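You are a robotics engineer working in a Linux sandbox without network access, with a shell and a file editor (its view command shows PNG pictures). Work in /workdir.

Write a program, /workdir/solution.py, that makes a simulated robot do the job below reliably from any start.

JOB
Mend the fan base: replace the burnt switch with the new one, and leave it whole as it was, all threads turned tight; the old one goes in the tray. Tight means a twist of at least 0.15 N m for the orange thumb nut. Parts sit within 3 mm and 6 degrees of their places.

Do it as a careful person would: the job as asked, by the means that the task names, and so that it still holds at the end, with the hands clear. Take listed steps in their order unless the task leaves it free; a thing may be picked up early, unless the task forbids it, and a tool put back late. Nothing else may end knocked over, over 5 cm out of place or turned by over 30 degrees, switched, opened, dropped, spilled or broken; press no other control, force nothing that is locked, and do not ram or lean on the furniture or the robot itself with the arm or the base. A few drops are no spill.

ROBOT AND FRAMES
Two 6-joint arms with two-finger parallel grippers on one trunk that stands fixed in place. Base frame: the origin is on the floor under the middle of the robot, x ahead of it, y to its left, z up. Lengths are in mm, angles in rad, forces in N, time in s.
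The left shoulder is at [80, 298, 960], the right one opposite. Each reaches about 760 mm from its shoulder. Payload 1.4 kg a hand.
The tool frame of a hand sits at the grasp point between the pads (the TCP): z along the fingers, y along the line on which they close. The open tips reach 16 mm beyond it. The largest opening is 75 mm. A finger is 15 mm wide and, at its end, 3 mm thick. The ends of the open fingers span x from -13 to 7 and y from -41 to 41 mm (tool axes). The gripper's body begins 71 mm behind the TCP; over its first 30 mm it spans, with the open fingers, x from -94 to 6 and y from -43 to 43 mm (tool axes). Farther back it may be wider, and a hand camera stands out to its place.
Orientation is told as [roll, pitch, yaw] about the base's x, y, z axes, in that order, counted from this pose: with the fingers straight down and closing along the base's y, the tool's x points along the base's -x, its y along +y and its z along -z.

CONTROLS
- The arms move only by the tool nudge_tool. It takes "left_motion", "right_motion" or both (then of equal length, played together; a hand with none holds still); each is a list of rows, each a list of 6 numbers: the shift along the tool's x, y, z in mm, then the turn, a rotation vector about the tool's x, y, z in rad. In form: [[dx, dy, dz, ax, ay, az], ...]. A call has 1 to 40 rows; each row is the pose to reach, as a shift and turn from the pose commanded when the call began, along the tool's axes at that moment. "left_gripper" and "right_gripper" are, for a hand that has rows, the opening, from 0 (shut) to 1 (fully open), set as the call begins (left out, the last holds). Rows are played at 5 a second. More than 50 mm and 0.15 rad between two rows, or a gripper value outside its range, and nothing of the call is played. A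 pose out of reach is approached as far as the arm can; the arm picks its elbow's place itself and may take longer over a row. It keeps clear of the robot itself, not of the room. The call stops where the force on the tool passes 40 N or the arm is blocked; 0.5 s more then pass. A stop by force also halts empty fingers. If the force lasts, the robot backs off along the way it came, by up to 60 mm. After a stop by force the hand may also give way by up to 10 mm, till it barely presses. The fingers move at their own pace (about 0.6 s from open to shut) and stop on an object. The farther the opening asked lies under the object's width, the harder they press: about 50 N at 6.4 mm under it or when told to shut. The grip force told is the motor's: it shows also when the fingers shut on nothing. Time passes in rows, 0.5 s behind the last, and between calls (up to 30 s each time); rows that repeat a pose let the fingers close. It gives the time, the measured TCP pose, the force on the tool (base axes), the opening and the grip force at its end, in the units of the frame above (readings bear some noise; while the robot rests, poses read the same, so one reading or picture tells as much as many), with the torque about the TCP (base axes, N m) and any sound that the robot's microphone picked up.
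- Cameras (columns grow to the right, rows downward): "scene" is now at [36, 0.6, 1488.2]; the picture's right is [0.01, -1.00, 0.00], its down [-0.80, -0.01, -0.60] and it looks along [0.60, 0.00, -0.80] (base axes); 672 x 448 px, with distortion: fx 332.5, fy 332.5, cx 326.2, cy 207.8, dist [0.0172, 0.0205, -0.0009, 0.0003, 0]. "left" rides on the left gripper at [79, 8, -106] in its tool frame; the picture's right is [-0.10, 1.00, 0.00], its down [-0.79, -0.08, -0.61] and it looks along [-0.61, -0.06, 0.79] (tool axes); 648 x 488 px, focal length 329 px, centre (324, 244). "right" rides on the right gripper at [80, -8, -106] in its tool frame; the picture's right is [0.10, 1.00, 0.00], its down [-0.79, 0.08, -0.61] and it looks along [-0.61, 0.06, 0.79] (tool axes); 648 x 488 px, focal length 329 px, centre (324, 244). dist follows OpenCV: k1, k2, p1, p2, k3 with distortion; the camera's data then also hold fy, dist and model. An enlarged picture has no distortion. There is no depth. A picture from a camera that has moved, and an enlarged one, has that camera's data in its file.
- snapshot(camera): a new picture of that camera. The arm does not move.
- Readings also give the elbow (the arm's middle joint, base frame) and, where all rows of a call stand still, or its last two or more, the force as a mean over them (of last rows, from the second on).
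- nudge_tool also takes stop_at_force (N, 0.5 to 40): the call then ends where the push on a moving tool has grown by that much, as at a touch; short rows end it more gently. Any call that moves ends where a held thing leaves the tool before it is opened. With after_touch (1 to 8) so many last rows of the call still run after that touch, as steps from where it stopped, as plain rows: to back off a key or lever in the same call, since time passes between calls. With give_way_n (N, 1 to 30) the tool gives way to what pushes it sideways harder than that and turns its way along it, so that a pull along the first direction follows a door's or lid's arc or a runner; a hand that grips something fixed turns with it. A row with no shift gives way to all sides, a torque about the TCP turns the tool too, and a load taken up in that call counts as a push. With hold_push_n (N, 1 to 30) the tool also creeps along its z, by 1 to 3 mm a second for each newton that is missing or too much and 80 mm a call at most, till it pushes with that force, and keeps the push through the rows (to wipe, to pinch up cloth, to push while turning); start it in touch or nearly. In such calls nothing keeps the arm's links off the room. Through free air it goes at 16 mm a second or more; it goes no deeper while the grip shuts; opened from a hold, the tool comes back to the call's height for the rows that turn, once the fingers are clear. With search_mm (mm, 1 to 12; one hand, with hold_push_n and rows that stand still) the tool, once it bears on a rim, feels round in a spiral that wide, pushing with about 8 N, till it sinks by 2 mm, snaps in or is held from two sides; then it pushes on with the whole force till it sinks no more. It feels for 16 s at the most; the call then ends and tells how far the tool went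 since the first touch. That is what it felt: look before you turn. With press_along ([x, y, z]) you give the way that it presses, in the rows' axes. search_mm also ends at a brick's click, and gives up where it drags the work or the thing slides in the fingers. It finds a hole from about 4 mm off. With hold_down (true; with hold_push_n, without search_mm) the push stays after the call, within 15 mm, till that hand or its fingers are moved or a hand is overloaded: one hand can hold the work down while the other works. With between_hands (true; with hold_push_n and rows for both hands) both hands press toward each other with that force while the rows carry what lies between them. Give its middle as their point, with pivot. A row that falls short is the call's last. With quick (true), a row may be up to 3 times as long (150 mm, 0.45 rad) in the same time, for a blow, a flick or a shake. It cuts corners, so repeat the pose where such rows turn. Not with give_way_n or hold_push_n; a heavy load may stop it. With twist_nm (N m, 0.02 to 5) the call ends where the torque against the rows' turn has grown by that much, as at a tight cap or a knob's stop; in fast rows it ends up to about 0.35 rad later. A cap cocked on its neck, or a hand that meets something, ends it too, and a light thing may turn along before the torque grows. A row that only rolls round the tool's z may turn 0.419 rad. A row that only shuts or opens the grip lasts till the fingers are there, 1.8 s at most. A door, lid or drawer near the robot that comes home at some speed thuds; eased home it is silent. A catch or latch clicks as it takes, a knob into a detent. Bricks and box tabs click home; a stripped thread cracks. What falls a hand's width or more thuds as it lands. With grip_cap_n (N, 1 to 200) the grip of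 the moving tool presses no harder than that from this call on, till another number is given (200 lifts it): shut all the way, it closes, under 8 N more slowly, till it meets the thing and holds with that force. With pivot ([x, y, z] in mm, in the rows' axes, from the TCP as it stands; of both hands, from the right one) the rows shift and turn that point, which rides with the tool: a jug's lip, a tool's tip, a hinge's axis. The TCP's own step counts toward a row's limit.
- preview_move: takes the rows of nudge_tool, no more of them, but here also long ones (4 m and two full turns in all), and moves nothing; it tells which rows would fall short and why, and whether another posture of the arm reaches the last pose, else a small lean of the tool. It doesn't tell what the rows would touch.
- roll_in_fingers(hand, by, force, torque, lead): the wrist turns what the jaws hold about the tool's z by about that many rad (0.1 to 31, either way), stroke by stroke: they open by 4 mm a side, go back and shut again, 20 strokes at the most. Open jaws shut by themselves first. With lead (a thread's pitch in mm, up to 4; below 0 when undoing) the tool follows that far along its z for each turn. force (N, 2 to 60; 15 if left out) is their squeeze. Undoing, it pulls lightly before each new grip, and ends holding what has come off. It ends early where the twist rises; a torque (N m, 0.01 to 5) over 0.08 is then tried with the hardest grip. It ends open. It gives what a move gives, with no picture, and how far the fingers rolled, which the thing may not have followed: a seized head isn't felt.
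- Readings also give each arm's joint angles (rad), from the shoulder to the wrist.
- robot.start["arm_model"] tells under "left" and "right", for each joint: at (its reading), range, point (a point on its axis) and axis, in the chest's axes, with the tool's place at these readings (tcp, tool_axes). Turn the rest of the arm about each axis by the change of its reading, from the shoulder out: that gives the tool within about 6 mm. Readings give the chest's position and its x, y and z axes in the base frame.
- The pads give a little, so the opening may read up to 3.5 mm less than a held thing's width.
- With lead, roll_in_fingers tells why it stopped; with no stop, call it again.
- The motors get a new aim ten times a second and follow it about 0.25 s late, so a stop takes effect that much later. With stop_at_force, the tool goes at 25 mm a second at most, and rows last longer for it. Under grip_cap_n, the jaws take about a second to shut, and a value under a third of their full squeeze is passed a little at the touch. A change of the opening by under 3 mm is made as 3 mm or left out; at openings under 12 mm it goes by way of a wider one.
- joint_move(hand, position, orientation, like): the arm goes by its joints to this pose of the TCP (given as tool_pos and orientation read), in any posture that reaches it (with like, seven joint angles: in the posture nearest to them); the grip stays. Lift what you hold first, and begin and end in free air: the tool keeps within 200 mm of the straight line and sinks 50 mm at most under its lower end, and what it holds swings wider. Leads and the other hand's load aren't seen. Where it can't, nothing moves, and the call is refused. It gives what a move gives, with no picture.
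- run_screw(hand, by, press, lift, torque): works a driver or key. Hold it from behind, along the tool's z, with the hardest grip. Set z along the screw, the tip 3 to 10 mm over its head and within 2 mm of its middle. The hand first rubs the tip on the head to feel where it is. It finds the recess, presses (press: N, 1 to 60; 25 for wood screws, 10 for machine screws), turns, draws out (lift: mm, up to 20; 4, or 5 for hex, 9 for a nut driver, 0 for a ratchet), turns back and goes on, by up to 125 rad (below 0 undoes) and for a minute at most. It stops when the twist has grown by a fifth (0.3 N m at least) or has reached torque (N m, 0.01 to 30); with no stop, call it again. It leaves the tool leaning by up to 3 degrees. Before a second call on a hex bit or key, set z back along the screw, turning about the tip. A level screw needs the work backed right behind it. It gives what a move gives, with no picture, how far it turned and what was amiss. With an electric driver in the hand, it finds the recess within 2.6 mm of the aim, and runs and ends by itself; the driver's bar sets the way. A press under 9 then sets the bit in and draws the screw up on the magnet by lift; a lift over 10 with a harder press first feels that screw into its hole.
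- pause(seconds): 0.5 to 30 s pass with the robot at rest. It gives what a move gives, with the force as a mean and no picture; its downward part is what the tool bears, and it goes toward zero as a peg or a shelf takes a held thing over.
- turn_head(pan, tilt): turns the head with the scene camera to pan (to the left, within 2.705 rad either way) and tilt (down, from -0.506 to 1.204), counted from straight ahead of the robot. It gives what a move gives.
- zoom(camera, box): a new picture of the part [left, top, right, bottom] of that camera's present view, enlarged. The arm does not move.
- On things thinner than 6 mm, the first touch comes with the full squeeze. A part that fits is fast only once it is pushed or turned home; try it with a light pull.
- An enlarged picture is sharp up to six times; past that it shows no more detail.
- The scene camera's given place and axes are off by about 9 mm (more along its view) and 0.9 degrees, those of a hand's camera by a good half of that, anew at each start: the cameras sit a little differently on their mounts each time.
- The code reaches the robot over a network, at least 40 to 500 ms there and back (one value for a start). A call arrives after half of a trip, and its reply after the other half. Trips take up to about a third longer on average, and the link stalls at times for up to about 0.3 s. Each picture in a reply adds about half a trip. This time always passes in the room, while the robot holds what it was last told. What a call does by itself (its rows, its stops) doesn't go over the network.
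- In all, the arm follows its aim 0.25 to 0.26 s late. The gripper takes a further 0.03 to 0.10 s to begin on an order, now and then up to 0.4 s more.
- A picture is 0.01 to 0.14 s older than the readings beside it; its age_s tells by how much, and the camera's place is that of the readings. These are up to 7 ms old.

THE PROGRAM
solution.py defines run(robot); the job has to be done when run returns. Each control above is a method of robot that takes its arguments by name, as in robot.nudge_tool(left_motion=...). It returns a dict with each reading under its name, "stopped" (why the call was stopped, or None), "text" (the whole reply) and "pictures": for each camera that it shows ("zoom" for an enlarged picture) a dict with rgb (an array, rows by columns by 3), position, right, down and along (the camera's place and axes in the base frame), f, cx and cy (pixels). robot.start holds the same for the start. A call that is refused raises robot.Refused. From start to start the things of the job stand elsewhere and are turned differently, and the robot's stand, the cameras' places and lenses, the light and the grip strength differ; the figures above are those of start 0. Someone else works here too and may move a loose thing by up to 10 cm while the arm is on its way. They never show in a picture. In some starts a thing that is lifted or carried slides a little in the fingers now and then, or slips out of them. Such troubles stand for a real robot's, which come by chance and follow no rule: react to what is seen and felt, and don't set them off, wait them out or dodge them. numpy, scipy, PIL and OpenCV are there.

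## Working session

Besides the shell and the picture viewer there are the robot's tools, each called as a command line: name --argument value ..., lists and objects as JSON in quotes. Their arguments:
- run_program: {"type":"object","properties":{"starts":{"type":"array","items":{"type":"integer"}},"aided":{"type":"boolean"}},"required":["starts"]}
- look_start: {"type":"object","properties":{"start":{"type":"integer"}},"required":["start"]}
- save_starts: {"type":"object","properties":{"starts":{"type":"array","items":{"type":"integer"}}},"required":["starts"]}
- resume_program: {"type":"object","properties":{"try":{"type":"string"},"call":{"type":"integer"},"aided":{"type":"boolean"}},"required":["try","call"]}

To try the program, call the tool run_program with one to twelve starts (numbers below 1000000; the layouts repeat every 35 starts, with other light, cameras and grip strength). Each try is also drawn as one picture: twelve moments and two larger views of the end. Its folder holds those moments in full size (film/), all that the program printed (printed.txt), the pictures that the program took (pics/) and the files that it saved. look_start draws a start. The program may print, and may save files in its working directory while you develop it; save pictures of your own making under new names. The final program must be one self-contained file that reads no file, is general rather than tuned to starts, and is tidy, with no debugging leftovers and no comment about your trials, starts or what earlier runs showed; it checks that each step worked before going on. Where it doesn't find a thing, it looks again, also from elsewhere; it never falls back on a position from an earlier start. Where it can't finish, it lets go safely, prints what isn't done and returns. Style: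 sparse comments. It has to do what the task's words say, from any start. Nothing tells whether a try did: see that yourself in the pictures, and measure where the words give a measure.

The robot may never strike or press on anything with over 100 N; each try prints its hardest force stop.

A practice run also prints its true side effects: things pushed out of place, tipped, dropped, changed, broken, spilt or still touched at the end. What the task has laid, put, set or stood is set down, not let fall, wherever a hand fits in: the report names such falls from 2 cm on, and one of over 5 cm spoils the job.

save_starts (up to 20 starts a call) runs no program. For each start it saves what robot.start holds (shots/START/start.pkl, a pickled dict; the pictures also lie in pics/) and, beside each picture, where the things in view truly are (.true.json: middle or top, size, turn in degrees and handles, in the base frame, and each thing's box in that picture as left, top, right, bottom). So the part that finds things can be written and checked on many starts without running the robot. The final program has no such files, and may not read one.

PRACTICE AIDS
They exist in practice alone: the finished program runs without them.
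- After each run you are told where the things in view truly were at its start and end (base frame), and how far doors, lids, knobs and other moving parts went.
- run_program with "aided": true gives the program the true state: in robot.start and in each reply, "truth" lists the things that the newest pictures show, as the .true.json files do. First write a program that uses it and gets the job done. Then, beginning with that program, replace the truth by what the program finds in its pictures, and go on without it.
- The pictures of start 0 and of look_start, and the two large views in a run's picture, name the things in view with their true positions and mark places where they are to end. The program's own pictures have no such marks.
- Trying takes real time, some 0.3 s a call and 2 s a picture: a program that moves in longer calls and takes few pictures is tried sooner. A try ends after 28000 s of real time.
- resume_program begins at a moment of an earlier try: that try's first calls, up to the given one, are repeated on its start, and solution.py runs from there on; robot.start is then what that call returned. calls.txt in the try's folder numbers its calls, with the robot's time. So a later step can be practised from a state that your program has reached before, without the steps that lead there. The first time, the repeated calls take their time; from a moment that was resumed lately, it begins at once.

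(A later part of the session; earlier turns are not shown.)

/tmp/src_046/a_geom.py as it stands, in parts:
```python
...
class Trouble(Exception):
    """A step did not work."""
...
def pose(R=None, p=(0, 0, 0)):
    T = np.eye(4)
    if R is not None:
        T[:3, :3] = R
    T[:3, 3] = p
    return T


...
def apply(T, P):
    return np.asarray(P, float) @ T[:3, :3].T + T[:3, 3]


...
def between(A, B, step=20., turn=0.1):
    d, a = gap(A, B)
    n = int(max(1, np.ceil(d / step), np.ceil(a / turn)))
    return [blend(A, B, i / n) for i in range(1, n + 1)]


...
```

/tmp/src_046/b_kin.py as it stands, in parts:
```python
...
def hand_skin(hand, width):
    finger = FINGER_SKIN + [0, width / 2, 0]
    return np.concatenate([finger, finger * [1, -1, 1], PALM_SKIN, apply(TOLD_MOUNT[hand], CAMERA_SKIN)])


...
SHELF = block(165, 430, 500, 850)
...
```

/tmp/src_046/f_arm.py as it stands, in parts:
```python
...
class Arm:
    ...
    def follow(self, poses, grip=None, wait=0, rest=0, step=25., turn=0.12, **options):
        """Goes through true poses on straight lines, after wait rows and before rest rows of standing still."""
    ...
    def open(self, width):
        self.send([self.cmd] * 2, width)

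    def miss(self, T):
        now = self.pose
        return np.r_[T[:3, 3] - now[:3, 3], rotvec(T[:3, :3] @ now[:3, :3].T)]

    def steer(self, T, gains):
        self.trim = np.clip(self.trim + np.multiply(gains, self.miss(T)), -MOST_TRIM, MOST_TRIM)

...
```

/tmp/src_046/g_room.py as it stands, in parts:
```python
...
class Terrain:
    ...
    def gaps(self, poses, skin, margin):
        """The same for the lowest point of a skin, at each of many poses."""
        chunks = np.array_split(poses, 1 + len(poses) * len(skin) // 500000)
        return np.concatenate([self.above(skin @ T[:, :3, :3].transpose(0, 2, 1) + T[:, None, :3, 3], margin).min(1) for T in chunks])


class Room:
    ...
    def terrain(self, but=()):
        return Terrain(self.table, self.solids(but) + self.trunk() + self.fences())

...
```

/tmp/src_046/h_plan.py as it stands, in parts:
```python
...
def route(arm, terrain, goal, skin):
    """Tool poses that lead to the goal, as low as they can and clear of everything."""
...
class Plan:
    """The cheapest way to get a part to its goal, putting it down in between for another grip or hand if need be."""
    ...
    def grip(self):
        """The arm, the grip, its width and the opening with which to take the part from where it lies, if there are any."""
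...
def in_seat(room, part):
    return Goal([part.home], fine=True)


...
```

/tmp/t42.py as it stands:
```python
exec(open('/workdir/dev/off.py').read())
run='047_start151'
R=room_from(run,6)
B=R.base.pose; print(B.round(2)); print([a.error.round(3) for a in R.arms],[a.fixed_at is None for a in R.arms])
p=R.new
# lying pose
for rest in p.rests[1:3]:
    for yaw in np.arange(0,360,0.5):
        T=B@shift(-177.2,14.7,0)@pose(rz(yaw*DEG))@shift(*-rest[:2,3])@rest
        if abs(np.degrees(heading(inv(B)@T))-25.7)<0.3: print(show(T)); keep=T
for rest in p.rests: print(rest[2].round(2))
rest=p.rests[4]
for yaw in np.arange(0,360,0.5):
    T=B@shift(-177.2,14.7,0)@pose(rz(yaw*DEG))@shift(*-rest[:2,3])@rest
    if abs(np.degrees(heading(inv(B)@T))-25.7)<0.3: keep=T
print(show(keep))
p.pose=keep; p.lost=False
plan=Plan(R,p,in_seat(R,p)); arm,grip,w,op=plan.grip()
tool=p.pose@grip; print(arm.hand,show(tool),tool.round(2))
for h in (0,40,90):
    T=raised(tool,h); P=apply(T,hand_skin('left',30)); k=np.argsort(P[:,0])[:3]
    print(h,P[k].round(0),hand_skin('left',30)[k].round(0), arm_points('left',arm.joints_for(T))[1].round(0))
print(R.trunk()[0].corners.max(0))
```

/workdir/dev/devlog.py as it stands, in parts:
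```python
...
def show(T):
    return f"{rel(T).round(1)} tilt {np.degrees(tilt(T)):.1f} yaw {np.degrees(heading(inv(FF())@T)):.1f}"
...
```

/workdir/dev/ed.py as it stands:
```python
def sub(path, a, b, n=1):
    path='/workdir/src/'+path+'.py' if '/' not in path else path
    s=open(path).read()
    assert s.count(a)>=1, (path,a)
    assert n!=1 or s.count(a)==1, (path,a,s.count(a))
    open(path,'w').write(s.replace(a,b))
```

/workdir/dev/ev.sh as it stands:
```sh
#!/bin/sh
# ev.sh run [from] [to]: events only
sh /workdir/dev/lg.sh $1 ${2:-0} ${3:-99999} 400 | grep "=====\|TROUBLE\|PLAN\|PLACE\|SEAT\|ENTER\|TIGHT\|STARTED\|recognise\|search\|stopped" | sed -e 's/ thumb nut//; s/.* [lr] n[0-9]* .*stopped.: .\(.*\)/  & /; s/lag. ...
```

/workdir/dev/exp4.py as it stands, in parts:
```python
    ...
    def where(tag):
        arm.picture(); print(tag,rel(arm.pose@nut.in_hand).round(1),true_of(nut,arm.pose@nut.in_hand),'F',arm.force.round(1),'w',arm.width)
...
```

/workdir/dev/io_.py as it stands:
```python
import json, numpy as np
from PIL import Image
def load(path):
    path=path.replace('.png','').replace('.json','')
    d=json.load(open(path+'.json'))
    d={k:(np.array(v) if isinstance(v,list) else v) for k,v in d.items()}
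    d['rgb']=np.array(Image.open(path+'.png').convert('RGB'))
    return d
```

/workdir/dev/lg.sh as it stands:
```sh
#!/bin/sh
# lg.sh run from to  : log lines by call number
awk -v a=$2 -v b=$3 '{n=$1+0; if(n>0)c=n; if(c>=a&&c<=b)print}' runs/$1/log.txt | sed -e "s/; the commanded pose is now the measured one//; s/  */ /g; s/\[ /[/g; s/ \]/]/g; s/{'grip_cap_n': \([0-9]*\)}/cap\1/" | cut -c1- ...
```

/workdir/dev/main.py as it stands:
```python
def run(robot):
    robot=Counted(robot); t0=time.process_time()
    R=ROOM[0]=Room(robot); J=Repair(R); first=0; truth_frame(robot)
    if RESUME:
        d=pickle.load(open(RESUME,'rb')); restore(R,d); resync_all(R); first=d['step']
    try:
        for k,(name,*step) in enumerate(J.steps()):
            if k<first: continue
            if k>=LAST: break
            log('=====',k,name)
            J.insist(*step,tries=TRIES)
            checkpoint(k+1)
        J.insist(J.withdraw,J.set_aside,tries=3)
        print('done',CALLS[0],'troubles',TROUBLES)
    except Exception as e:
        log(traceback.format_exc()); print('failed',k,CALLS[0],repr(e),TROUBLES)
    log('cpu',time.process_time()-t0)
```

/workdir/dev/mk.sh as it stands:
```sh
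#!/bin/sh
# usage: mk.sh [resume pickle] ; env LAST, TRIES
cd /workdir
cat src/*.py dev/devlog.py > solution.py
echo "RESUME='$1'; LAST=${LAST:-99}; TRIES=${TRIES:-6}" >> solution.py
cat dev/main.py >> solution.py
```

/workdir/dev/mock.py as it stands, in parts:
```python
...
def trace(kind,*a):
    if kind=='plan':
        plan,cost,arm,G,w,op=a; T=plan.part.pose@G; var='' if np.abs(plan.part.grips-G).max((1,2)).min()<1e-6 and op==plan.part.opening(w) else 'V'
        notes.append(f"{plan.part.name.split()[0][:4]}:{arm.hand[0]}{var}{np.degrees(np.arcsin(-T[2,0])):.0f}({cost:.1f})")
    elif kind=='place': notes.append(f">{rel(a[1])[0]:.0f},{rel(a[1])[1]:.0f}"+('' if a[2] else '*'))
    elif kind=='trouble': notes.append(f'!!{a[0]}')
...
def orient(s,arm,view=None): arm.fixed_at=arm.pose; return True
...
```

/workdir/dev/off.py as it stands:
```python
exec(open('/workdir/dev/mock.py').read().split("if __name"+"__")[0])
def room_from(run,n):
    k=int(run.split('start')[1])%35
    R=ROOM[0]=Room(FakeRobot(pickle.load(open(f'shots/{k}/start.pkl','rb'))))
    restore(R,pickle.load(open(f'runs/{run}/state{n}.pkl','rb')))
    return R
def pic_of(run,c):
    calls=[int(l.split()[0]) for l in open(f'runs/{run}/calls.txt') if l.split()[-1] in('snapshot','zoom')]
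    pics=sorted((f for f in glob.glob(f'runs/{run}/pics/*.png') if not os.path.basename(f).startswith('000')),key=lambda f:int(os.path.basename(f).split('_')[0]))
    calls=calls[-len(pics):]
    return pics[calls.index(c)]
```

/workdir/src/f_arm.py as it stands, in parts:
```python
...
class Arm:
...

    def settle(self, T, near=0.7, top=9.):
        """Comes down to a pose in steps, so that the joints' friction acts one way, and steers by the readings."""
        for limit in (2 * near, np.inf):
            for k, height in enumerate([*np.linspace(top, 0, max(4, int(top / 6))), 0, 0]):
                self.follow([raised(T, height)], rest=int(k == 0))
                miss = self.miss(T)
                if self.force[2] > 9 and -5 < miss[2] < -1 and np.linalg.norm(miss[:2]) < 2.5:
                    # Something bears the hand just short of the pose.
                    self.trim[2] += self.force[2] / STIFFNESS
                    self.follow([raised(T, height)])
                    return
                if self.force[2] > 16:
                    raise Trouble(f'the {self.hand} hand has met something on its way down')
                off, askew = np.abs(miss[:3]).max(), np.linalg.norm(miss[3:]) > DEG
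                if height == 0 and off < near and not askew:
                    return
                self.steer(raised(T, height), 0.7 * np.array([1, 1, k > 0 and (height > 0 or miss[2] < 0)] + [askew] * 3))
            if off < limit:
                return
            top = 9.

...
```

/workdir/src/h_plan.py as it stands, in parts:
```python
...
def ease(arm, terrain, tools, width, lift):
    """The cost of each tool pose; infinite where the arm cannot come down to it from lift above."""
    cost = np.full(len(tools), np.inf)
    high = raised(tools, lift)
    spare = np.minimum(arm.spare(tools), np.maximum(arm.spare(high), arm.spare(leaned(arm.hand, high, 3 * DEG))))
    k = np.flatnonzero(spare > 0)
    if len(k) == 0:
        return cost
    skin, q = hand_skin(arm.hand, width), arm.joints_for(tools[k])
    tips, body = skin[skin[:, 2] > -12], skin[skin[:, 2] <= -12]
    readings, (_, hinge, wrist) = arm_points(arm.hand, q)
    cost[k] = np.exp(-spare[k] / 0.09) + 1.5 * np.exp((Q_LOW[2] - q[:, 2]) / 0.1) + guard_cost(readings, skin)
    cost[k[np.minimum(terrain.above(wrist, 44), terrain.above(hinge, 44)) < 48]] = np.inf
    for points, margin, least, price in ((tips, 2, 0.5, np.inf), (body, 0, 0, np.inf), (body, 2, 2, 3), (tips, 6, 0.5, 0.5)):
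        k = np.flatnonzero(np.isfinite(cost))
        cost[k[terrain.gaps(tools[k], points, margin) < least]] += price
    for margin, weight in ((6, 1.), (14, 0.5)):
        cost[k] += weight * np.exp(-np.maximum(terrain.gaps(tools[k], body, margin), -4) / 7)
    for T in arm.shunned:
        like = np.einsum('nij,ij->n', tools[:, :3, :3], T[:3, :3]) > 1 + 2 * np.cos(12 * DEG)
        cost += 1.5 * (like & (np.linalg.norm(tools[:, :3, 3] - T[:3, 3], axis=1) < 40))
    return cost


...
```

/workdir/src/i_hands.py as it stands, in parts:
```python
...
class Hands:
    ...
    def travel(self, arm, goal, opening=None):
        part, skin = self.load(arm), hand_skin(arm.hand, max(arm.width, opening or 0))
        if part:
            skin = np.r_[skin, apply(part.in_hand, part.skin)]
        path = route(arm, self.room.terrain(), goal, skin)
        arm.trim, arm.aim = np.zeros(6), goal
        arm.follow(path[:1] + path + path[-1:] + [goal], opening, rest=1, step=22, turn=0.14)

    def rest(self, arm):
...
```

```bash
cd /workdir; python - <<'P'
exec(open('/workdir/dev/ed.py').read())
sub('i_hands',"""        path = route(arm, self.room.terrain(), goal, skin)
        arm.trim, arm.aim = np.zeros(6), goal
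        arm.follow(path[:1] + path + path[-1:] + [goal], opening, rest=1, step=22, turn=0.14)
""","""        terrain = self.room.terrain()
        path, tight = route(arm, terrain, goal, skin), terrain.gaps(goal[None], skin, 18)[0] < 0
        arm.trim, arm.aim = np.zeros(6), goal
        arm.follow(path[:1] + path + path[-1:] + ([] if tight else [goal]), opening, rest=1, step=22, turn=0.14)
        if tight:
            trace('tight spot', arm.pose, goal)  # DEV
            self.orient(arm)
            arm.creep(goal)
""")
sub('f_arm','''    def settle(self, T, near=0.7, top=9.):
''','''    def creep(self, T):
        """Goes down to a pose past things that stand close, and gives up at a touch."""
        for P in between(self.pose, T, 6, 0.03):
            self.follow([P])
            if self.miss(P)[2] < -10 or self.force[2] > 16:
                raise Trouble(f'the {self.hand} hand has met something on its way down')
            self.steer(P, [0.6, 0.6, 0, 0, 0, 0])

    def settle(self, T, near=0.7, top=9.):
''')
sub('h_plan',"""        cost += 1.5 * (like & (np.linalg.norm(tools[:, :3, 3] - T[:3, 3], axis=1) < 40))""","""        cost += 1.5 * (like & (np.linalg.norm((tools[:, :3, 3] - T[:3, 3]) * [1, 1, 0.4], axis=1) < 40))""")
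P
cat >> /tmp/t42.py <<'P'
def try_with(w,s):
    global guard_cost
    def guard_cost(readings, skin):
        cost, near = np.zeros(len(readings)), readings[:, 0, 3] < SHELF.corners[:, 0].max() + 150
        P = skin @ readings[near, :3, :3].transpose(0, 2, 1) + readings[near, None, :3, 3]
        apart = (np.abs(P - SHELF.middle) - np.ptp(SHELF.corners, axis=0) / 2).max(2).min(1)
        cost[near] = np.where(apart < 3, np.inf, w * np.exp(-np.maximum(apart, 0) / s))
        return cost
    plan=Plan(R,p,in_seat(R,p)); arm,grip,wd,op=plan.grip(); tool=p.pose@grip
    print(w,s,arm.hand,wd,show(tool),apply(tool,hand_skin(arm.hand,op))[:,0].min().round(), open('/dev/null') and '')
R.arms[0].error[6:]=[10,-12,-2]; R.arms[0].fixed_at=R.arms[1].fixed_at
for w,s in ((5,8),(6,10),(9,11),(14,12)): try_with(w,s)
P
python /tmp/t42.py | tail -4; sed -n 1,80p dev/mock.py
```

```text
5 8 left 16.0 [-193.8    6.8   19.8] tilt 130.0 yaw 25.5 185.0 
6 10 left 16.0 [-193.8    6.8   19.8] tilt 130.0 yaw 25.5 185.0 
9 11 left 16.0 [-193.8    6.8   19.8] tilt 130.0 yaw 25.5 185.0 
14 12 left 16.0 [-193.8    6.8   19.8] tilt 130.0 yaw 25.5 185.0 
exec(open('/workdir/dev/lib.py').read())
import time,io,os
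src=open('/workdir/dev/devlog.py').read().replace("open('log.txt','w')","io.StringIO()")
exec(src)
DRAW=False
VERB=len(sys.argv)>1 and sys.argv[1]=='v'
notes=[]
def trace(kind,*a):
    if kind=='plan':
        plan,cost,arm,G,w,op=a; T=plan.part.pose@G; var='' if np.abs(plan.part.grips-G).max((1,2)).min()<1e-6 and op==plan.part.opening(w) else 'V'
        notes.append(f"{plan.part.name.split()[0][:4]}:{arm.hand[0]}{var}{np.degrees(np.arcsin(-T[2,0])):.0f}({cost:.1f})")
    elif kind=='place': notes.append(f">{rel(a[1])[0]:.0f},{rel(a[1])[1]:.0f}"+('' if a[2] else '*'))
    elif kind=='trouble': notes.append(f'!!{a[0]}')
def send(s,commands,grip=None,**o):
    s.resting=False; s.cmd=s.reading=commands[-1]; s.rowsum=getattr(s,'rowsum',0)+len(commands)
    if grip is not None: s.width=grip
Arm.send=send
def sink(s,T,depth,push,**k):
    p=next(p for p in ROOM[0].parts if p.arm is s); s.force=np.array([0,0,push+.1]); s.heard='snap'
    d=8 if depth==30 else min(depth,max((s.pose@p.in_hand)[2,3]-p.home[2,3],0))
    s.follow([raised(s.pose,-d)]); return s.pose
Arm.sink=sink
Arm.feel_in=lambda s:None
Arm.relax=lambda s,*a:None
def orient(s,arm,view=None): arm.fixed_at=arm.pose; return True
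Hands.orient=orient
def _loc(s,arm,p,w): s.room.note_seat(p); p.lost=False; return True
Hands.locate=_loc
Hands.measure=lambda s,*a:True
Hands.observe_from_above=lambda s,*a:True
def grasp(s,arm,part,width): arm.width=width
Hands.check_grip=grasp
Arm.pull=lambda s,f: f>10 or any(n.turns>5.5 and n.lost for n in ROOM[0].nuts)
Hands.locate_tray=lambda s,a:np.eye(4)
Repair.tighten=lambda s,*a:True
_turn=Repair.turn
def turn(s,nut,arm,stroke,f,**k):
    m=_turn(s,nut,arm,stroke,f,**k); return m[:-1] if k and nut.turns<0 else m
Repair.turn=turn
_sf=stroke_for
def stroke_for(room,nut):
    a,st=_sf(room,nut); notes.append(f"{nut.name[:3]}:{a.hand[0]}{np.degrees(np.arcsin(-st[0][2,0])):.0f}/{8*(len(st)-1)}"); return a,st
def truth_of(k):
    tr={}
    for f in glob.glob(f'shots/{k}/pics/*.true.json'):
        d=json.load(open(f)); d=d if isinstance(d,list) else d.get('things',d)
        for t in d: tr[t['name']]=t
    return tr
def room_of(k):
    R=ROOM[0]=Room(FakeRobot(pickle.load(open(f'shots/{k}/start.pkl','rb'))))
    tr=truth_of(k); c=tr['black base cover']; F=pose(rz((c['yaw']+90)*DEG),c['centre'][:2]+[740])
    like=k if k<12 else 5 if c['yaw']<-100 else 0
    restore(R,pickle.load(open(f'runs/016_start{like}/state1.pkl','rb')))
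    E=F@inv(R.base.pose); new=E@R.new.pose
    P=np.dstack(np.meshgrid(MAP_X,MAP_Y,[740.],indexing='ij')).reshape(len(MAP_X),-1,3)
    if k<12:
        back=cells(apply(inv(E),P)); R.bare,R.top=R.bare[back],R.top[back]
        for t in [R.tray,R.leaflet]+R.clutter: t.pose=E@t.pose
    else:
        Q=apply(inv(F),P); R.top=(Q[...,0]>-232)&(Q[...,0]<440)&(Q[...,1]>-590)&(Q[...,1]<610)&(P[...,0]>195)
        R.clutter=[]; R.add_clutter(block(26,55,0,11.5,(-109,-240)).at(F)); R.add_clutter(block(300,100,0,100,(50,-695)).at(F))
        R.tray.pose=pose(rz(tr['tray']['yaw']*DEG),tr['tray']['centre'][:2]+[740])
        lf=tr.get('leaflet'); R.leaflet.pose=pose(rz((lf['yaw']+90)*DEG),lf['centre'][:2]+[740]) if lf else F@shift(240)
        sw=tr['new switch']; new=pose(rz(sw['yaw']*DEG)@rx(np.pi/2*(1 if k%2 else -1))); new[:3,3]=sw['centre']-new[:3,:3]@R.new.shape.middle
        R.bare=R.top&~(np.abs(Q[...,0]-100)<50)*(np.abs(Q[...,1])<110)|R.top&(np.abs(Q[...,1])>110)
    R.field=R.top; R.set_base(F); R.bare=R.bare&~footprint(R.fences())
    if k in(3,6): new[:3,3]=tr['new switch']['centre']-new[:3,:3]@R.new.shape.middle
    if k==6: new=shift(*tr['new switch']['centre'])@pose(rz(109*DEG)@ry(-.3)@rx(np.pi/2*np.sign(new[2,1])))@shift(*-R.new.shape.middle)
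    if k in(5,7): new[:3,3]=(tr['new switch']['centre'] if k==5 else [597,115,748.2])-new[:3,:3]@R.new.shape.middle
    R.new.pose=new
    for p in all_parts(R): p.turns=0.; p.reserved=[]
    for A in R.arms:
        A.error[:]=0; A.cmd=A.reading=forward(A.hand,Q_REST); A.resting=True; A.trim=np.zeros(6)
    return R
if __name__=='__main__':
  for k in [int(x) for x in sys.argv[1:] if x.isdigit()] or range(35):
    R=room_of(k)
    if R is None: continue
    J=Repair(R); notes.clear(); t0=time.time()
    J.search=lambda p:setattr(p,'lost',False); R.survey=lambda:None
```

```bash
cd /workdir; sed -i "s/    elif kind=='trouble': notes.append(f'!!{a\[0\]}')/    elif kind=='trouble': notes.append(f'!!{a[0]}')\n    elif kind=='tight spot': notes.append(f'~{a[0][2,3]-a[1][2,3]:.0f}')/" dev/mock.py; cat dev/lib.py | head -12; (timeout 280 python dev/mock.py 0 5 7 11 15 > /tmp/mk1.txt 2>&1 &) ; timeout 280 python dev/mock.py 16 19 23 26 3 > /tmp/mk2.txt 2>&1; sleep 5; cut -c1-520 /tmp/mk1.txt /tmp/mk2.txt
```

```text
import sys,glob,json,pickle; sys.path.insert(0,'/workdir/dev')
for _f in sorted(glob.glob('/workdir/src/*.py')): exec(compile(open(_f).read(),_f,'exec'))
from io_ import load
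from PIL import Image
np.set_printoptions(precision=2,suppress=True,linewidth=200)
def trace(*a,**k): pass
def log(*a): print(*a)
def draw(view,e,T,sc=2,col=(255,0,255),img=None,r=14):
    if img is None: img=cv2.resize(view.rgb,None,fx=sc,fy=sc,interpolation=cv2.INTER_CUBIC)
    if e is None: return img
    uv=view.project(apply(T,e.P if hasattr(e,'P') else e))
    for u in uv:
0 [530. 150.] nea:l25/176 ~36 >-150,86 far:l30/64 >-150,-106 cove:l-0(1.8) >-86,278 batt:l-0(2.6) >-166,-10 burn:l35(2.3) >13,-249 new:r-5(9.3) >-94,-363* new:l50(5.7) >-147,-159* new:l5(0.3) >0,-4 batt:l-0(0.2) >0,0 cove:l-0(0.2) near:l-10(0.2) >-56,68 far:l25(0.9) >56,-68 24s
5 [ 410. -127.] nea:r5/160 ~34 >-153,-2 far:r-10/104 ~33 >129,-172 cove:r-0(2.7) >254,-342 batt:r10(2.9) >-176,111 burn:r5(0.2) >27,-240 new:rV-9(20.2) ~103 >110,-360* new:r-30(6.0) >147,-274* new:r5(0.1) >0,-4 batt:r10(0.1) >0,0 cove:r-0(0.0) near:r0(0.0) >-56,68 far:r15(0.1) >56,-68 25s
7 [480. 150.] nea:l25/176 ~36 >-116,166 far:l20/88 >-148,-58 cove:l-0(1.7) >-36,278 batt:l-0(2.8) >-116,422 burn:l25(0.8) >-10,-233 new:lV20(19.0) ~56 >-147,-114* new:l50(5.3) ~81 >-145,-127* new:l5(0.4) >0,-4 batt:l0(0.1) >0,0 cove:l-0(0.1) near:l-10(0.1) >-56,68 far:l25(0.9) >56,-68 ~24 25s
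11 [ 445. -163.] nea:r5/152 >-147,123 far:r-10/112 ~33 >181,-137 cove:r-0(2.8) >226,-341 batt:r-0(3.1) >-170,33 burn:r5(0.2) >31,-218 new:r-10(10.2) >191,-186* new:r50(5.2) >129,-167* new:r5(0.1) >-0,-4 batt:r-0(0.0) >0,0 cove:r-0(0.1) near:r5(0.1) >-56,68 ~34 far:r-0(0.0) >56,-68 24s
15 [380. 100.] nea:l25/176 ~36 >112,184 far:l-0/192 ~34 >64,168 cove:l-0(1.7) >32,296 batt:l-0(2.3) >-48,472 burn:r15(0.3) >-17,-275 new:lV-28(15.7) ~86 >-70,198* new:l5(0.3) >0,-4 batt:l-0(0.0) >0,0 cove:l-0(0.0) near:l15(0.2) >-56,68 far:l-0(0.1) >56,-68 20s
16 [ 375. -163.] nea:r-10/104 >-143,59 far:r-10/112 ~33 >174,-122 cove:r-0(3.0) >264,-257 batt:r-0(2.2) >-154,184 burn:r5(0.3) >91,-294 new:r-25(10.7) >292,-422* new:r50(6.4) >-143,111* new:r10(0.3) >-0,-4 batt:r0(0.1) >0,0 cove:r-0(0.0) near:r-0(0.0) >-56,68 far:r15(0.2) >56,-68 28s
19 [ 410. -127.] nea:r5/160 ~34 >-142,-13 far:r-10/104 ~33 >197,-149 cove:r-0(2.5) >243,-330 batt:r-0(2.4) >-165,77 burn:r5(0.2) >69,-214 new:l25(10.0) ~48 >-121,220* new:r50(6.0) >192,-91* new:r15(0.4) >0,-4 batt:r-0(0.1) >0,0 cove:r-0(0.0) near:r0(0.0) >-56,68 far:r-0(0.0) >56,-68 24s
23 [ 445. -163.] nea:r5/152 >-147,123 far:r-10/112 ~33 >136,-205 cove:r-0(2.3) >215,-352 batt:r-0(2.8) >-170,33 burn:r10(0.2) >7,-245 new:rV-30(10.7) ~41 >142,-162* new:r20(0.5) >-0,-4 batt:r-0(0.0) >0,0 cove:r-0(0.1) near:r5(0.1) >-56,68 ~34 far:r-0(0.0) >56,-68 18s
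26 [ 410. -127.] nea:r5/160 ~34 >141,-161 far:r-10/104 ~33 >84,-172 cove:r-0(3.1) >265,-398 ~452 batt:r10(2.8) >-165,122 burn:r5(0.2) >89,-294 new:l30(10.9) ~49 >-111,240* new:l50(6.4) >-69,171* new:r20(1.1) >0,-4 batt:r10(0.2) >0,0 cove:r0(0.0) near:r15(0.1) >-56,68 far:r0(0.1) >56,-68 26s
3 [480. 200.] nea:l25/168 ~36 >-20,180 far:l10/168 ~34 >60,212 cove:l-0(1.7) >-84,308 batt:l30(3.7) >-116,-380 burn:l20(0.7) >22,-233 new:r37(9.6) >-26,-327* new:r50(5.4) >-151,-145* new:l5(0.2) >0,-4 batt:l30(1.0) >0,0 cove:l0(0.0) near:l-5(0.1) >-56,68 far:l15(0.1) >56,-68 24s
```

```bash
cd /workdir; rm -rf /tmp/src_048; cp -r src /tmp/src_048; TRIES=12 sh dev/mk.sh
```

```text
(no output)
```

run_program --starts '[160,161,162,163,164,165,166,167,168,169,180,182]' --aided true

```text
start 160: the program ran to its end; ended at 2104 s after 1490 calls; force stops 0; side effects: none; picture: runs/048_start160/film.png
truly, at the start (base frame, mm): black base cover middle [480.0, 50.0, 838.0], turned -90.0 degrees; new switch middle [305.0, -169.0, 748.0], turned -37.0 degrees; orange thumb nut middle [424.0, 118.0, 828.0], turned -90.0 degrees; orange thumb nut middle [536.0, -18.0, 828.0], turned -90.0 degrees; scrap top [497.0, -179.0, 744.0], turned -120.0 degrees; switch block middle [370.0, -190.0, 745.0], turned -90.0 degrees; tray middle [497.0, -179.0, 754.0], turned -120.0 degrees
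truly, at the end (base frame, mm): black base cover middle [480.0, 50.0, 838.0], turned -90.0 degrees; orange thumb nut middle [424.0, 118.0, 828.0], turned -82.0 degrees; orange thumb nut middle [536.0, -18.0, 828.0], turned -142.0 degrees; burnt switch middle [498.0, -180.0, 755.0], turned 150.0 degrees; scrap top [497.0, -179.0, 744.0], turned -120.0 degrees; bulb housing middle [460.0, -798.0, 781.0], turned -65.0 degrees; switch block middle [370.0, -190.0, 745.0], turned -90.0 degrees
done 1490 troubles [707, 898]

start 161: the program ran to its end; ended at 1530 s after 930 calls; force stops 0; side effects: none; picture: runs/048_start161/film.png
truly, at the start (base frame, mm): black base cover middle [530.0, 250.0, 838.0], turned -90.0 degrees; new switch middle [481.0, -10.0, 748.0], turned 121.0 degrees; orange thumb nut middle [474.0, 318.0, 828.0], turned -90.0 degrees; orange thumb nut middle [586.0, 182.0, 828.0], turned -90.0 degrees; scrap top [620.0, -50.0, 744.0], turned -90.0 degrees; bulb housing middle [510.0, -598.0, 781.0], turned -65.0 degrees; switch block middle [420.0, 10.0, 745.0], turned -90.0 degrees; tray middle [620.0, -50.0, 754.0], turned -90.0 degrees; housing board middle [510.0, -680.0, 751.0], turned -90.0 degrees
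truly, at the end (base frame, mm): black base cover middle [529.0, 249.0, 838.0], turned -90.0 degrees; orange thumb nut middle [474.0, 318.0, 828.0], turned -79.0 degrees; orange thumb nut middle [586.0, 182.0, 828.0], turned 149.0 degrees; burnt switch middle [624.0, -52.0, 755.0], turned -30.0 degrees; scrap top [623.0, -52.0, 744.0], turned -90.0 degrees; bulb housing middle [510.0, -598.0, 781.0], turned -65.0 degrees; bulb housing middle [510.0, -680.0, 781.0], turned -105.0 degrees; housing board middle [510.0, -680.0, 751.0], turned -90.0 degrees; bulb housing middle [510.0, -762.0, 781.0], turned -50.0 degrees
done 930 troubles []

start 162: the program ran to its end; ended at 1426 s after 805 calls; force stops 0; side effects: none; picture: runs/048_start162/film.png
truly, at the start (base frame, mm): black base cover middle [430.0, 100.0, 838.0], turned -90.0 degrees; new switch middle [282.0, 53.0, 748.0], turned 133.0 degrees; orange thumb nut middle [374.0, 168.0, 828.0], turned -90.0 degrees; orange thumb nut middle [486.0, 32.0, 828.0], turned -90.0 degrees; scrap top [461.0, -146.0, 744.0], turned 162.0 degrees; switch block middle [320.0, -140.0, 745.0], turned -90.0 degrees; tray middle [461.0, -146.0, 754.0], turned 162.0 degrees
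truly, at the end (base frame, mm): black base cover middle [431.0, 101.0, 838.0], turned -90.0 degrees; orange thumb nut middle [374.0, 168.0, 828.0], turned -109.0 degrees; orange thumb nut middle [486.0, 32.0, 828.0], turned 2.0 degrees; burnt switch middle [462.0, -146.0, 755.0], turned -122.0 degrees; scrap top [461.0, -146.0, 744.0], turned 162.0 degrees; bulb housing middle [410.0, -748.0, 781.0], turned -65.0 degrees; bulb housing middle [410.0, -830.0, 781.0], turned -105.0 degrees
done 805 troubles []

start 163: the program ran to its end; ended at 1395 s after 842 calls; force stops 0; side effects: none; picture: runs/048_start163/film.png
truly, at the start (base frame, mm): black base cover middle [445.0, -163.0, 838.0], turned -135.0 degrees; new switch middle [211.0, -136.0, 748.0], turned 171.0 degrees; orange thumb nut middle [454.0, -75.0, 828.0], turned -135.0 degrees; orange thumb nut middle [437.0, -250.0, 828.0], turned -135.0 degrees; scrap top [276.0, -335.0, 744.0], turned 4.0 degrees; tray middle [276.0, -335.0, 754.0], turned 4.0 degrees; switch block middle [198.0, -255.0, 745.0], turned -135.0 degrees; leaflet middle [665.0, -372.0, 873.0], turned -145.0 degrees
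truly, at the end (base frame, mm): black base cover middle [445.0, -164.0, 838.0], turned -135.0 degrees; orange thumb nut middle [454.0, -75.0, 828.0], turned -58.0 degrees; orange thumb nut middle [437.0, -250.0, 828.0], turned 125.0 degrees; burnt switch middle [275.0, -335.0, 755.0], turned -101.0 degrees; scrap top [276.0, -335.0, 744.0], turned 4.0 degrees; tray middle [276.0, -335.0, 754.0], turned 4.0 degrees; switch block middle [198.0, -255.0, 745.0], turned -135.0 degrees
done 842 troubles []

start 164: the program ran to its end; ended at 1439 s after 775 calls; force stops 0; side effects: none; picture: runs/048_start164/film.png
truly, at the start (base frame, mm): black base cover middle [380.0, 150.0, 838.0], turned -90.0 degrees; new switch middle [229.0, 36.0, 748.0], turned 1.0 degrees; orange thumb nut middle [324.0, 218.0, 828.0], turned -90.0 degrees; orange thumb nut middle [436.0, 82.0, 828.0], turned -90.0 degrees; scrap top [410.0, -92.0, 744.0], turned 102.0 degrees; tray middle [410.0, -92.0, 754.0], turned 102.0 degrees; switch block middle [270.0, -90.0, 745.0], turned -90.0 degrees; leaflet middle [639.0, 250.0, 873.0], turned -99.0 degrees
truly, at the end (base frame, mm): black base cover middle [379.0, 149.0, 838.0], turned -90.0 degrees; orange thumb nut middle [324.0, 218.0, 828.0], turned -173.0 degrees; orange thumb nut middle [436.0, 82.0, 828.0], turned -163.0 degrees; burnt switch middle [412.0, -93.0, 755.0], turned -79.0 degrees; scrap top [410.0, -92.0, 744.0], turned 101.0 degrees; bulb housing middle [360.0, -698.0, 781.0], turned -65.0 degrees; bulb housing middle [360.0, -780.0, 781.0], turned -105.0 degrees; housing board middle [360.0, -780.0, 751.0], turned -90.0 degrees; bulb housing middle [360.0, -862.0, 781.0],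 turned -50.0 degrees
done 775 troubles []

start 165: the program ran to its end; ended at 1884 s after 900 calls; force stops 0; side effects: none; picture: runs/048_start165/film.png
truly, at the start (base frame, mm): black base cover middle [530.0, 200.0, 838.0], turned -90.0 degrees; new switch middle [375.0, 158.0, 748.0], turned 130.0 degrees; orange thumb nut middle [474.0, 268.0, 828.0], turned -90.0 degrees; orange thumb nut middle [586.0, 132.0, 828.0], turned -90.0 degrees; scrap top [537.0, -77.0, 744.0], turned -46.0 degrees; tray middle [537.0, -77.0, 754.0], turned -46.0 degrees; switch block middle [420.0, -40.0, 745.0], turned -90.0 degrees; bulb housing middle [510.0, -648.0, 781.0], turned -65.0 degrees
truly, at the end (base frame, mm): black base cover middle [531.0, 199.0, 838.0], turned -90.0 degrees; orange thumb nut middle [474.0, 268.0, 828.0], turned 34.0 degrees; orange thumb nut middle [586.0, 132.0, 828.0], turned -130.0 degrees; burnt switch middle [540.0, -81.0, 755.0], turned -46.0 degrees; scrap top [538.0, -78.0, 744.0], turned -46.0 degrees; bulb housing middle [510.0, -648.0, 781.0], turned -65.0 degrees; bulb housing middle [510.0, -730.0, 781.0], turned -105.0 degrees; housing board middle [510.0, -730.0, 751.0], turned -90.0 degrees
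done 900 troubles []

start 166: the program ran to its end; ended at 1534 s after 953 calls; force stops 0; side effects: none; picture: runs/048_start166/film.png
truly, at the start (base frame, mm): black base cover middle [410.0, -127.0, 838.0], turned -135.0 degrees; new switch middle [242.0, -56.0, 748.0], turned -172.0 degrees; orange thumb nut middle [419.0, -40.0, 828.0], turned -135.0 degrees; orange thumb nut middle [402.0, -215.0, 828.0], turned -135.0 degrees; scrap top [262.0, -403.0, 744.0], turned -135.0 degrees; tray middle [262.0, -403.0, 754.0], turned -135.0 degrees; switch block middle [163.0, -219.0, 745.0], turned -135.0 degrees; leaflet middle [577.0, -375.0, 873.0], turned -141.0 degrees
truly, at the end (base frame, mm): black base cover middle [410.0, -127.0, 838.0], turned -135.0 degrees; new switch middle [403.0, -134.0, 784.0], turned -135.0 degrees; orange thumb nut middle [419.0, -40.0, 828.0], turned -159.0 degrees; orange thumb nut middle [402.0, -215.0, 828.0], turned -67.0 degrees; burnt switch middle [264.0, -405.0, 755.0], turned -120.0 degrees; scrap top [262.0, -403.0, 744.0], turned -135.0 degrees; tray middle [262.0, -403.0, 754.0], turned -135.0 degrees; leaflet middle [577.0, -375.0, 873.0], turned -141.0 degrees; switch block middle [163.0, -219.0, 745.0], turned -135.0 degrees
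done 953 troubles []

start 167: the program ran to its end; ended at 1443 s after 761 calls; force stops 0; side effects: none; picture: runs/048_start167/film.png
truly, at the start (base frame, mm): black base cover middle [480.0, 250.0, 838.0], turned -90.0 degrees; new switch middle [413.0, -135.0, 748.0], turned -104.0 degrees; orange thumb nut middle [424.0, 318.0, 828.0], turned -90.0 degrees; orange thumb nut middle [536.0, 182.0, 828.0], turned -90.0 degrees; scrap top [570.0, -50.0, 744.0], turned -90.0 degrees; bulb housing middle [460.0, -598.0, 781.0], turned -65.0 degrees; tray middle [570.0, -50.0, 754.0], turned -90.0 degrees; switch block middle [370.0, 10.0, 745.0], turned -90.0 degrees; housing board middle [460.0, -680.0, 751.0], turned -90.0 degrees
truly, at the end (base frame, mm): black base cover middle [481.0, 249.0, 838.0], turned -90.0 degrees; orange thumb nut middle [424.0, 318.0, 828.0], turned -139.0 degrees; orange thumb nut middle [536.0, 182.0, 828.0], turned -82.0 degrees; burnt switch middle [569.0, -53.0, 755.0], turned -16.0 degrees; scrap top [571.0, -50.0, 744.0], turned -90.0 degrees; bulb housing middle [460.0, -598.0, 781.0], turned -65.0 degrees; bulb housing middle [460.0, -680.0, 781.0], turned -105.0 degrees; housing board middle [460.0, -680.0, 751.0], turned -90.0 degrees; bulb housing middle [460.0, -762.0, 781.0], turned -50.0 degrees
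done 761 troubles []

start 168: the program ran to its end; ended at 1702 s after 820 calls; force stops 0; side effects: none; picture: runs/048_start168/film.png
truly, at the start (base frame, mm): black base cover middle [480.0, 200.0, 838.0], turned -90.0 degrees; new switch middle [430.0, 24.0, 748.0], turned -48.0 degrees; orange thumb nut middle [424.0, 268.0, 828.0], turned -90.0 degrees; orange thumb nut middle [536.0, 132.0, 828.0], turned -90.0 degrees; scrap top [537.0, -14.0, 744.0], turned -10.0 degrees; switch block middle [370.0, -40.0, 745.0], turned -90.0 degrees; tray middle [537.0, -14.0, 754.0], turned -10.0 degrees
truly, at the end (base frame, mm): black base cover middle [481.0, 199.0, 838.0], turned -90.0 degrees; orange thumb nut middle [424.0, 268.0, 828.0], turned 172.0 degrees; orange thumb nut middle [536.0, 132.0, 828.0], turned -69.0 degrees; burnt switch middle [540.0, -15.0, 755.0], turned -10.0 degrees; scrap top [537.0, -14.0, 744.0], turned -10.0 degrees; bulb housing middle [460.0, -648.0, 781.0], turned -65.0 degrees; bulb housing middle [460.0, -730.0, 781.0], turned -105.0 degrees; housing board middle [460.0, -730.0, 751.0], turned -90.0 degrees; bulb housing middle [460.0, -812.0, 781.0], turned -50.0 degrees
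done 820 troubles []

start 169: the program ran to its end; ended at 1881 s after 1031 calls; force stops 0; side effects: none; picture: runs/048_start169/film.png
truly, at the start (base frame, mm): black base cover middle [430.0, 100.0, 838.0], turned -90.0 degrees; new switch middle [520.0, -93.0, 748.0], turned -46.0 degrees; orange thumb nut middle [374.0, 168.0, 828.0], turned -90.0 degrees; orange thumb nut middle [486.0, 32.0, 828.0], turned -90.0 degrees; scrap top [520.0, -200.0, 744.0], turned -90.0 degrees; switch block middle [320.0, -140.0, 745.0], turned -90.0 degrees; tray middle [520.0, -200.0, 754.0], turned -90.0 degrees
truly, at the end (base frame, mm): black base cover middle [431.0, 99.0, 838.0], turned -90.0 degrees; orange thumb nut middle [374.0, 168.0, 828.0], turned -103.0 degrees; orange thumb nut middle [486.0, 32.0, 828.0], turned -96.0 degrees; burnt switch middle [522.0, -199.0, 755.0], turned -180.0 degrees; scrap top [520.0, -200.0, 744.0], turned -90.0 degrees; bulb housing middle [410.0, -748.0, 781.0], turned -65.0 degrees; bulb housing middle [410.0, -830.0, 781.0], turned -105.0 degrees
done 1031 troubles [347]

start 180: the program ran to its end; ended at 1862 s after 993 calls; force stops 0; side effects: none; picture: runs/048_start180/film.png
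truly, at the start (base frame, mm): black base cover middle [410.0, -127.0, 838.0], turned -135.0 degrees; new switch middle [193.0, -272.0, 748.0], turned -147.0 degrees; orange thumb nut middle [419.0, -40.0, 828.0], turned -135.0 degrees; orange thumb nut middle [402.0, -215.0, 828.0], turned -135.0 degrees; scrap top [258.0, -323.0, 744.0], turned -128.0 degrees; tray middle [258.0, -323.0, 754.0], turned -128.0 degrees; switch block middle [163.0, -219.0, 745.0], turned -135.0 degrees; leaflet middle [589.0, -303.0, 873.0], turned -128.0 degrees
truly, at the end (base frame, mm): black base cover middle [410.0, -127.0, 838.0], turned -135.0 degrees; orange thumb nut middle [419.0, -40.0, 828.0], turned -86.0 degrees; orange thumb nut middle [402.0, -215.0, 828.0], turned -85.0 degrees; burnt switch middle [261.0, -323.0, 755.0], turned -113.0 degrees; scrap top [258.0, -323.0, 744.0], turned -128.0 degrees; tray middle [258.0, -323.0, 754.0], turned -128.0 degrees; switch block middle [163.0, -219.0, 745.0], turned -135.0 degrees; leaflet middle [589.0, -303.0, 873.0], turned -128.0 degrees
done 993 troubles [351]

start 182: the program ran to its end; ended at 1589 s after 965 calls; force stops 0; side effects: none; picture: runs/048_start182/film.png
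truly, at the start (base frame, mm): black base cover middle [480.0, 150.0, 838.0], turned -90.0 degrees; new switch middle [597.0, 115.0, 748.0], turned 90.0 degrees; orange thumb nut middle [424.0, 218.0, 828.0], turned -90.0 degrees; orange thumb nut middle [536.0, 82.0, 828.0], turned -90.0 degrees; scrap top [477.0, -85.0, 744.0], turned -106.0 degrees; switch block middle [370.0, -90.0, 745.0], turned -90.0 degrees; tray middle [477.0, -85.0, 754.0], turned -106.0 degrees
truly, at the end (base frame, mm): black base cover middle [480.0, 151.0, 838.0], turned -90.0 degrees; orange thumb nut middle [424.0, 218.0, 828.0], turned 47.0 degrees; orange thumb nut middle [536.0, 82.0, 828.0], turned 170.0 degrees; burnt switch middle [475.0, -86.0, 755.0], turned -16.0 degrees; scrap top [477.0, -85.0, 744.0], turned -106.0 degrees; bulb housing middle [460.0, -698.0, 781.0], turned -65.0 degrees; bulb housing middle [460.0, -780.0, 781.0], turned -105.0 degrees; housing board middle [460.0, -780.0, 751.0], turned -90.0 degrees
done 965 troubles []
```

```bash
cd /workdir; for r in 160 169 180; do echo == $r; sh dev/ev.sh 048_start$r | grep "TROUBLE\|PLAN\|PLACE\|=====\|SEAT\|ENTER\|TIGHT " | grep -v "TIGHT SPOT" | cut -c1-170 | sed -n '/===== 5/,$p' | head -64; done
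```

```text
== 160
===== 5 put the burnt switch in the tray
 319 PLAN burnt switch from [0. -4. 39.] tilt 0.0 yaw -90.0 right width 16.0 30.0 roll 0 lean 25 cost 0.84 
 346 PLACE burnt switch [20.6 -231.8 11.1] tilt 0.0 yaw 149.6 True
===== 6 fit the new switch
 366 PLAN new switch from [-177.6 -211.1 8.2] tilt 90.0 yaw -36.7 right width 34.0 48.0 roll 0 lean 45 cost 7.04 stops
 386 PLACE new switch [-152.7 -143.5 7.4] tilt 7.5 yaw 29.6 False
 406 PLAN new switch from [-152.9 -143.3 7.1] tilt 0.0 yaw 30.3 left width 16.0 30.0 roll 0 lean 15 cost 0.42 
 436 PLACE new switch [0. -4. 39.] tilt 0.0 yaw -90.0 True
 489 ENTER new switch [0.4 -3.3 39.3] tilt 0.7 yaw -89.8 0.30200379895380536
 503 SEAT new switch True 0.0
===== 7 put the battery back
 503 PLAN battery from [-91.9 484.1 3.] tilt 0.0 yaw 119.1 left width 30.6 52.6 roll 0 lean 10 cost 0.32 
 530 PLACE battery [0. 0. 63.] tilt 0.0 yaw 0.0 True
 559 ENTER battery [0.8 -0.1 72.3] tilt 0.2 yaw -0.3 9.313864580134759
 584 ENTER battery [0.3 -0.7 72.7] tilt 0.1 yaw -0.3 9.652547939005167
 609 ENTER battery [3. -0.4 73.2] tilt 0.7 yaw -0.2 10.154314672670683
 636 ENTER battery [-2.5 -0. 72.9] tilt 0.3 yaw -0.1 9.865364256113633
 670 ENTER battery [-0.4 2. 64.1] tilt 0.4 yaw 0.3 1.1176105251761435
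 679 SEAT battery True 0.0
===== 8 put the cover back
 679 PLAN cover from [-29.8 307.3 4.] tilt 0.0 yaw 104.7 left width 37 59 roll 0 lean 20 cost 0.49 
 707 TROUBLE the left arm: stopped in row 7 (left hand): the held thing left the tool
 714 PLAN cover from [-24.6 305.9 4.] tilt 0.0 yaw 104.2 left width 37 59 roll 0 lean 40 cost 1.73 
 736 PLACE cover [0. 0. 80.] tilt 0.0 yaw 0.0 True
 787 ENTER cover [0.9 -4.7 95.8] tilt 4.3 yaw -1.4 15.755442498525927
 837 ENTER cover [2. 3.1 89.4] tilt 3.8 yaw -3.0 9.36185613583261
 885 ENTER cover [-0.9 -0.4 81.] tilt 5.1 yaw 0.1 0.9808264239720934
 898 TROUBLE the cover has slid in the fingers
 902 PLACE cover [-51. 348.9 36.7] tilt 20.0 yaw 149.8 False
 925 PLAN cover from [-47.7 354.1 4.] tilt 0.0 yaw 150.3 left width 37 59 roll 0 lean 20 cost 0.49 
 946 PLACE cover [0. 0. 80.] tilt 0.0 yaw 0.0 True
1002 ENTER cover [-1.4 1.4 82.2] tilt 0.8 yaw 0.3 2.2420419034551067
1014 SEAT cover True 0.0
===== 9 screw on the near
1014 PLAN near from [-49.3 176.7 -0.5] tilt 0.0 yaw 46.1 left width 25.5 39.5 roll 0 lean 15 cost 0.19 
1043 PLACE near [-56. 68. 80.] tilt 0.0 yaw 88.0 True
1069 ENTER near [-55.2 69.8 85.3] tilt 1.1 yaw 87.4 5.283071580063869
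1079 SEAT near True 6.0
1134 TIGHT -0.088888888888896
1137 SEAT near True 0.18575642190182862
===== 10 screw on the far
1137 PLAN far from [-1. 174.1 -0.5] tilt 0.0 yaw -29.6 left width 25.5 39.5 roll 0 lean 30 cost 2.97 
1156 PLACE far [56. -68. 80.] tilt 0.0 yaw 24.0 True
1181 ENTER far [74. -80.4 80.8] tilt 1.7 yaw 24.0 0.8282273094031076
1211 ENTER far [56.6 -66.5 84.9] tilt 5.7 yaw 23.6 4.918055890556907
1223 SEAT far True 6.0
1476 TIGHT -0.20277777777777867
1489 SEAT far True 0.24946899313204085
== 169
===== 5 put the burnt switch in the tray
 333 PLAN burnt switch from [0. -4. 39.] tilt 0.0 yaw -90.0 right width 16.0 30.0 roll 0 lean 25 cost 0.79 
 347 TROUBLE the fingers missed the burnt switch
 352 PLAN burnt switch from [0. -4. 39.] tilt 0.0 yaw -90.0 right width 16.0 30.0 roll 0 lean 25 cost 2.29 
 370 PLACE burnt switch [93.6 -298.9 11.1] tilt 0.0 yaw 179.8 True
===== 6 fit the new switch
 390 PLAN new switch from [89.3 -185.4 8.2] tilt 90.0 yaw -45.2 right width 34.0 48.0 roll 0 lean 10 cost 9.23 stops
 410 PLACE new switch [-9.3 -198.7 8.] tilt 87.5 yaw -105.6 False
 428 PLAN new switch from [-9.5 -197.3 8.2] tilt 90.0 yaw -105.2 left width 34.0 48.0 roll 0 lean 50 cost 5.57 stops
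 451 PLACE new switch [-96.6 210.9 7.3] tilt 5.0 yaw 29.4 False
 471 PLAN new switch from [-95.1 208.9 7.1] tilt 0.0 yaw 29.0 left width 16.0 30.0 roll 0 lean 10 cost 0.24 
 490 PLACE new switch [0. -4. 39.] tilt 0.0 yaw -90.0 True
 522 ENTER new switch [-0.1 -3.9 39.] tilt 0.3 yaw -89.6 -0.006777402838977764
 534 SEAT new switch True 0.0
===== 7 put the battery back
 534 PLAN battery from [-73.7 452.3 3.] tilt 0.0 yaw -150.0 left width 30.6 52.6 roll 0 lean 0 cost 0.05 
 563 PLACE battery [0. 0. 63.] tilt 0.0 yaw 0.0 True
 597 ENTER battery [-0.5 1. 61.5] tilt 0.6 yaw 0.1 -1.4822206925424304
 606 SEAT battery True 0.0
===== 8 put the cover back
 606 PLAN cover from [22. 308.6 4.] tilt 0.0 yaw 29.9 left width 37 59 roll 0 lean 0 cost 0.05 
 636 PLACE cover [0. 0. 80.] tilt 0.0 yaw 0.0 True
 678 ENTER cover [-0.6 -0. 79.9] tilt 0.4 yaw -0.2 -0.1432409742478029
 685 SEAT cover True 0.0
===== 9 screw on the near
 685 PLAN near from [-26.3 179.5 -0.5] tilt 0.0 yaw 46.2 left width 25.5 39.5 roll 0 lean -15 cost 0.22 
 704 PLACE near [-56. 68. 80.] tilt 0.0 yaw 64.0 True
 731 ENTER near [-57.2 65.2 89.1] tilt 3.0 yaw 64.1 9.077637903744854
 744 ENTER near [-55.9 67.5 89.] tilt 4.1 yaw 62.1 9.031605155807299
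 758 ENTER near [-55.6 68.9 88.8] tilt 4.6 yaw 64.1 8.849343891782574
 784 ENTER near [-55.8 67.5 87.8] tilt 0.1 yaw 63.6 7.774414570127391
 792 SEAT near True 6.0
 848 TIGHT -0.06666666666667709
 851 SEAT near True 0.2462583445682185
===== 10 screw on the far
 851 PLAN far from [100.6 194.8 -0.5] tilt 0.0 yaw 61.6 left width 25.5 39.5 roll 0 lean 15 cost 0.15 
 871 PLACE far [56. -68. 80.] tilt 0.0 yaw 56.0 True
 901 ENTER far [57.7 -70.6 83.9] tilt 1.1 yaw 55.8 3.9184046672389172
 912 SEAT far True 6.0
1027 TIGHT -0.09166666666668091
1030 SEAT far True 1.3844736183181112
== 180
===== 5 put the burnt switch in the tray
 280 PLAN burnt switch from [-0. -4. 39.] tilt 0.0 yaw -90.0 right width 16.0 30.0 roll 0 lean 5 cost 0.28 
 299 PLACE burnt switch [27.1 -240.7 11.1] tilt 0.0 yaw -68.5 True
===== 6 fit the new switch
 317 PLAN new switch from [-45.9 -249.8 8.2] tilt 90.0 yaw -101.7 right width 28.67257501444589 37.3 roll 11 lean -9 cost 24.
 351 TROUBLE the fingers missed the new switch
 355 PLAN new switch from [-47.7 -250.5 8.2] tilt 90.0 yaw -101.1 right width 28.14692132562135 37.3 roll 1 lean -23 cost 23.
 474 PLAN new switch from [-54.7 -201.3 8.2] tilt 90.0 yaw -78.6 right width 34.0 48.0 roll 0 lean -10 cost 13.39 stops
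 510 PLACE new switch [125.9 -208.9 8.9] tilt 92.5 yaw 14.8 False
 527 PLAN new switch from [125.4 -209.7 8.2] tilt 90.0 yaw 14.4 right width 34.0 48.0 roll 0 lean 50 cost 5.3 stops
 545 PLACE new switch [161.3 -259.2 7.3] tilt 5.0 yaw 164.8 False
 565 PLAN new switch from [163.7 -257.6 7.1] tilt 0.0 yaw 165.1 right width 16.0 30.0 roll 0 lean 10 cost 0.19 
 584 PLACE new switch [-0. -4. 39.] tilt 0.0 yaw -90.0 True
 600 ENTER new switch [0.6 -4. 39.1] tilt 0.3 yaw -90.4 0.1287840598287069
 610 SEAT new switch True 0.0
===== 7 put the battery back
 610 PLAN battery from [256.8 -314.8 3.] tilt 0.0 yaw -149.8 right width 30.6 52.6 roll 0 lean 0 cost 0.04 
 637 PLACE battery [0. 0. 63.] tilt 0.0 yaw 0.0 True
 653 ENTER battery [-0.1 0.5 61.1] tilt 0.2 yaw 0.1 -1.9249349271207272
 659 SEAT battery True 0.0
===== 8 put the cover back
 659 PLAN cover from [-90.8 288.3 4.] tilt 0.0 yaw -14.8 right width 37 59 roll 0 lean 50 cost 2.91 stops
 684 PLACE cover [0. 0. 80.] tilt 0.0 yaw 0.0 True
 728 ENTER cover [0.1 1. 78.5] tilt 1.1 yaw 0.0 -1.4685225554074854
 736 SEAT cover True 0.0
===== 9 screw on the near
 736 PLAN near from [-150.3 73.7 -0.5] tilt 0.0 yaw 74.4 right width 25.5 39.5 roll 0 lean 0 cost 0.04 
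 757 PLACE near [-56. 68. 80.] tilt 0.0 yaw 80.0 True
 774 ENTER near [-57.4 68.4 85.6] tilt 0.7 yaw 78.7 5.59735176474911
 783 SEAT near True 6.0
 868 TIGHT -0.17777777777778886
 871 SEAT near True 1.566046194229557
===== 10 screw on the far
 871 PLAN far from [-148.6 4.5 -0.5] tilt 0.0 yaw -150.9 right width 25.5 39.5 roll 0 lean 0 cost 0.04 
 891 PLACE far [56. -68. 80.] tilt 0.0 yaw 80.0 True
 907 ENTER far [55.1 -68.1 86.] tilt 0.7 yaw 80.4 6.030697703249611
 915 SEAT far True 6.0
 989 TIGHT -0.17777777777778653
 992 SEAT far True 1.2321128837336346
```

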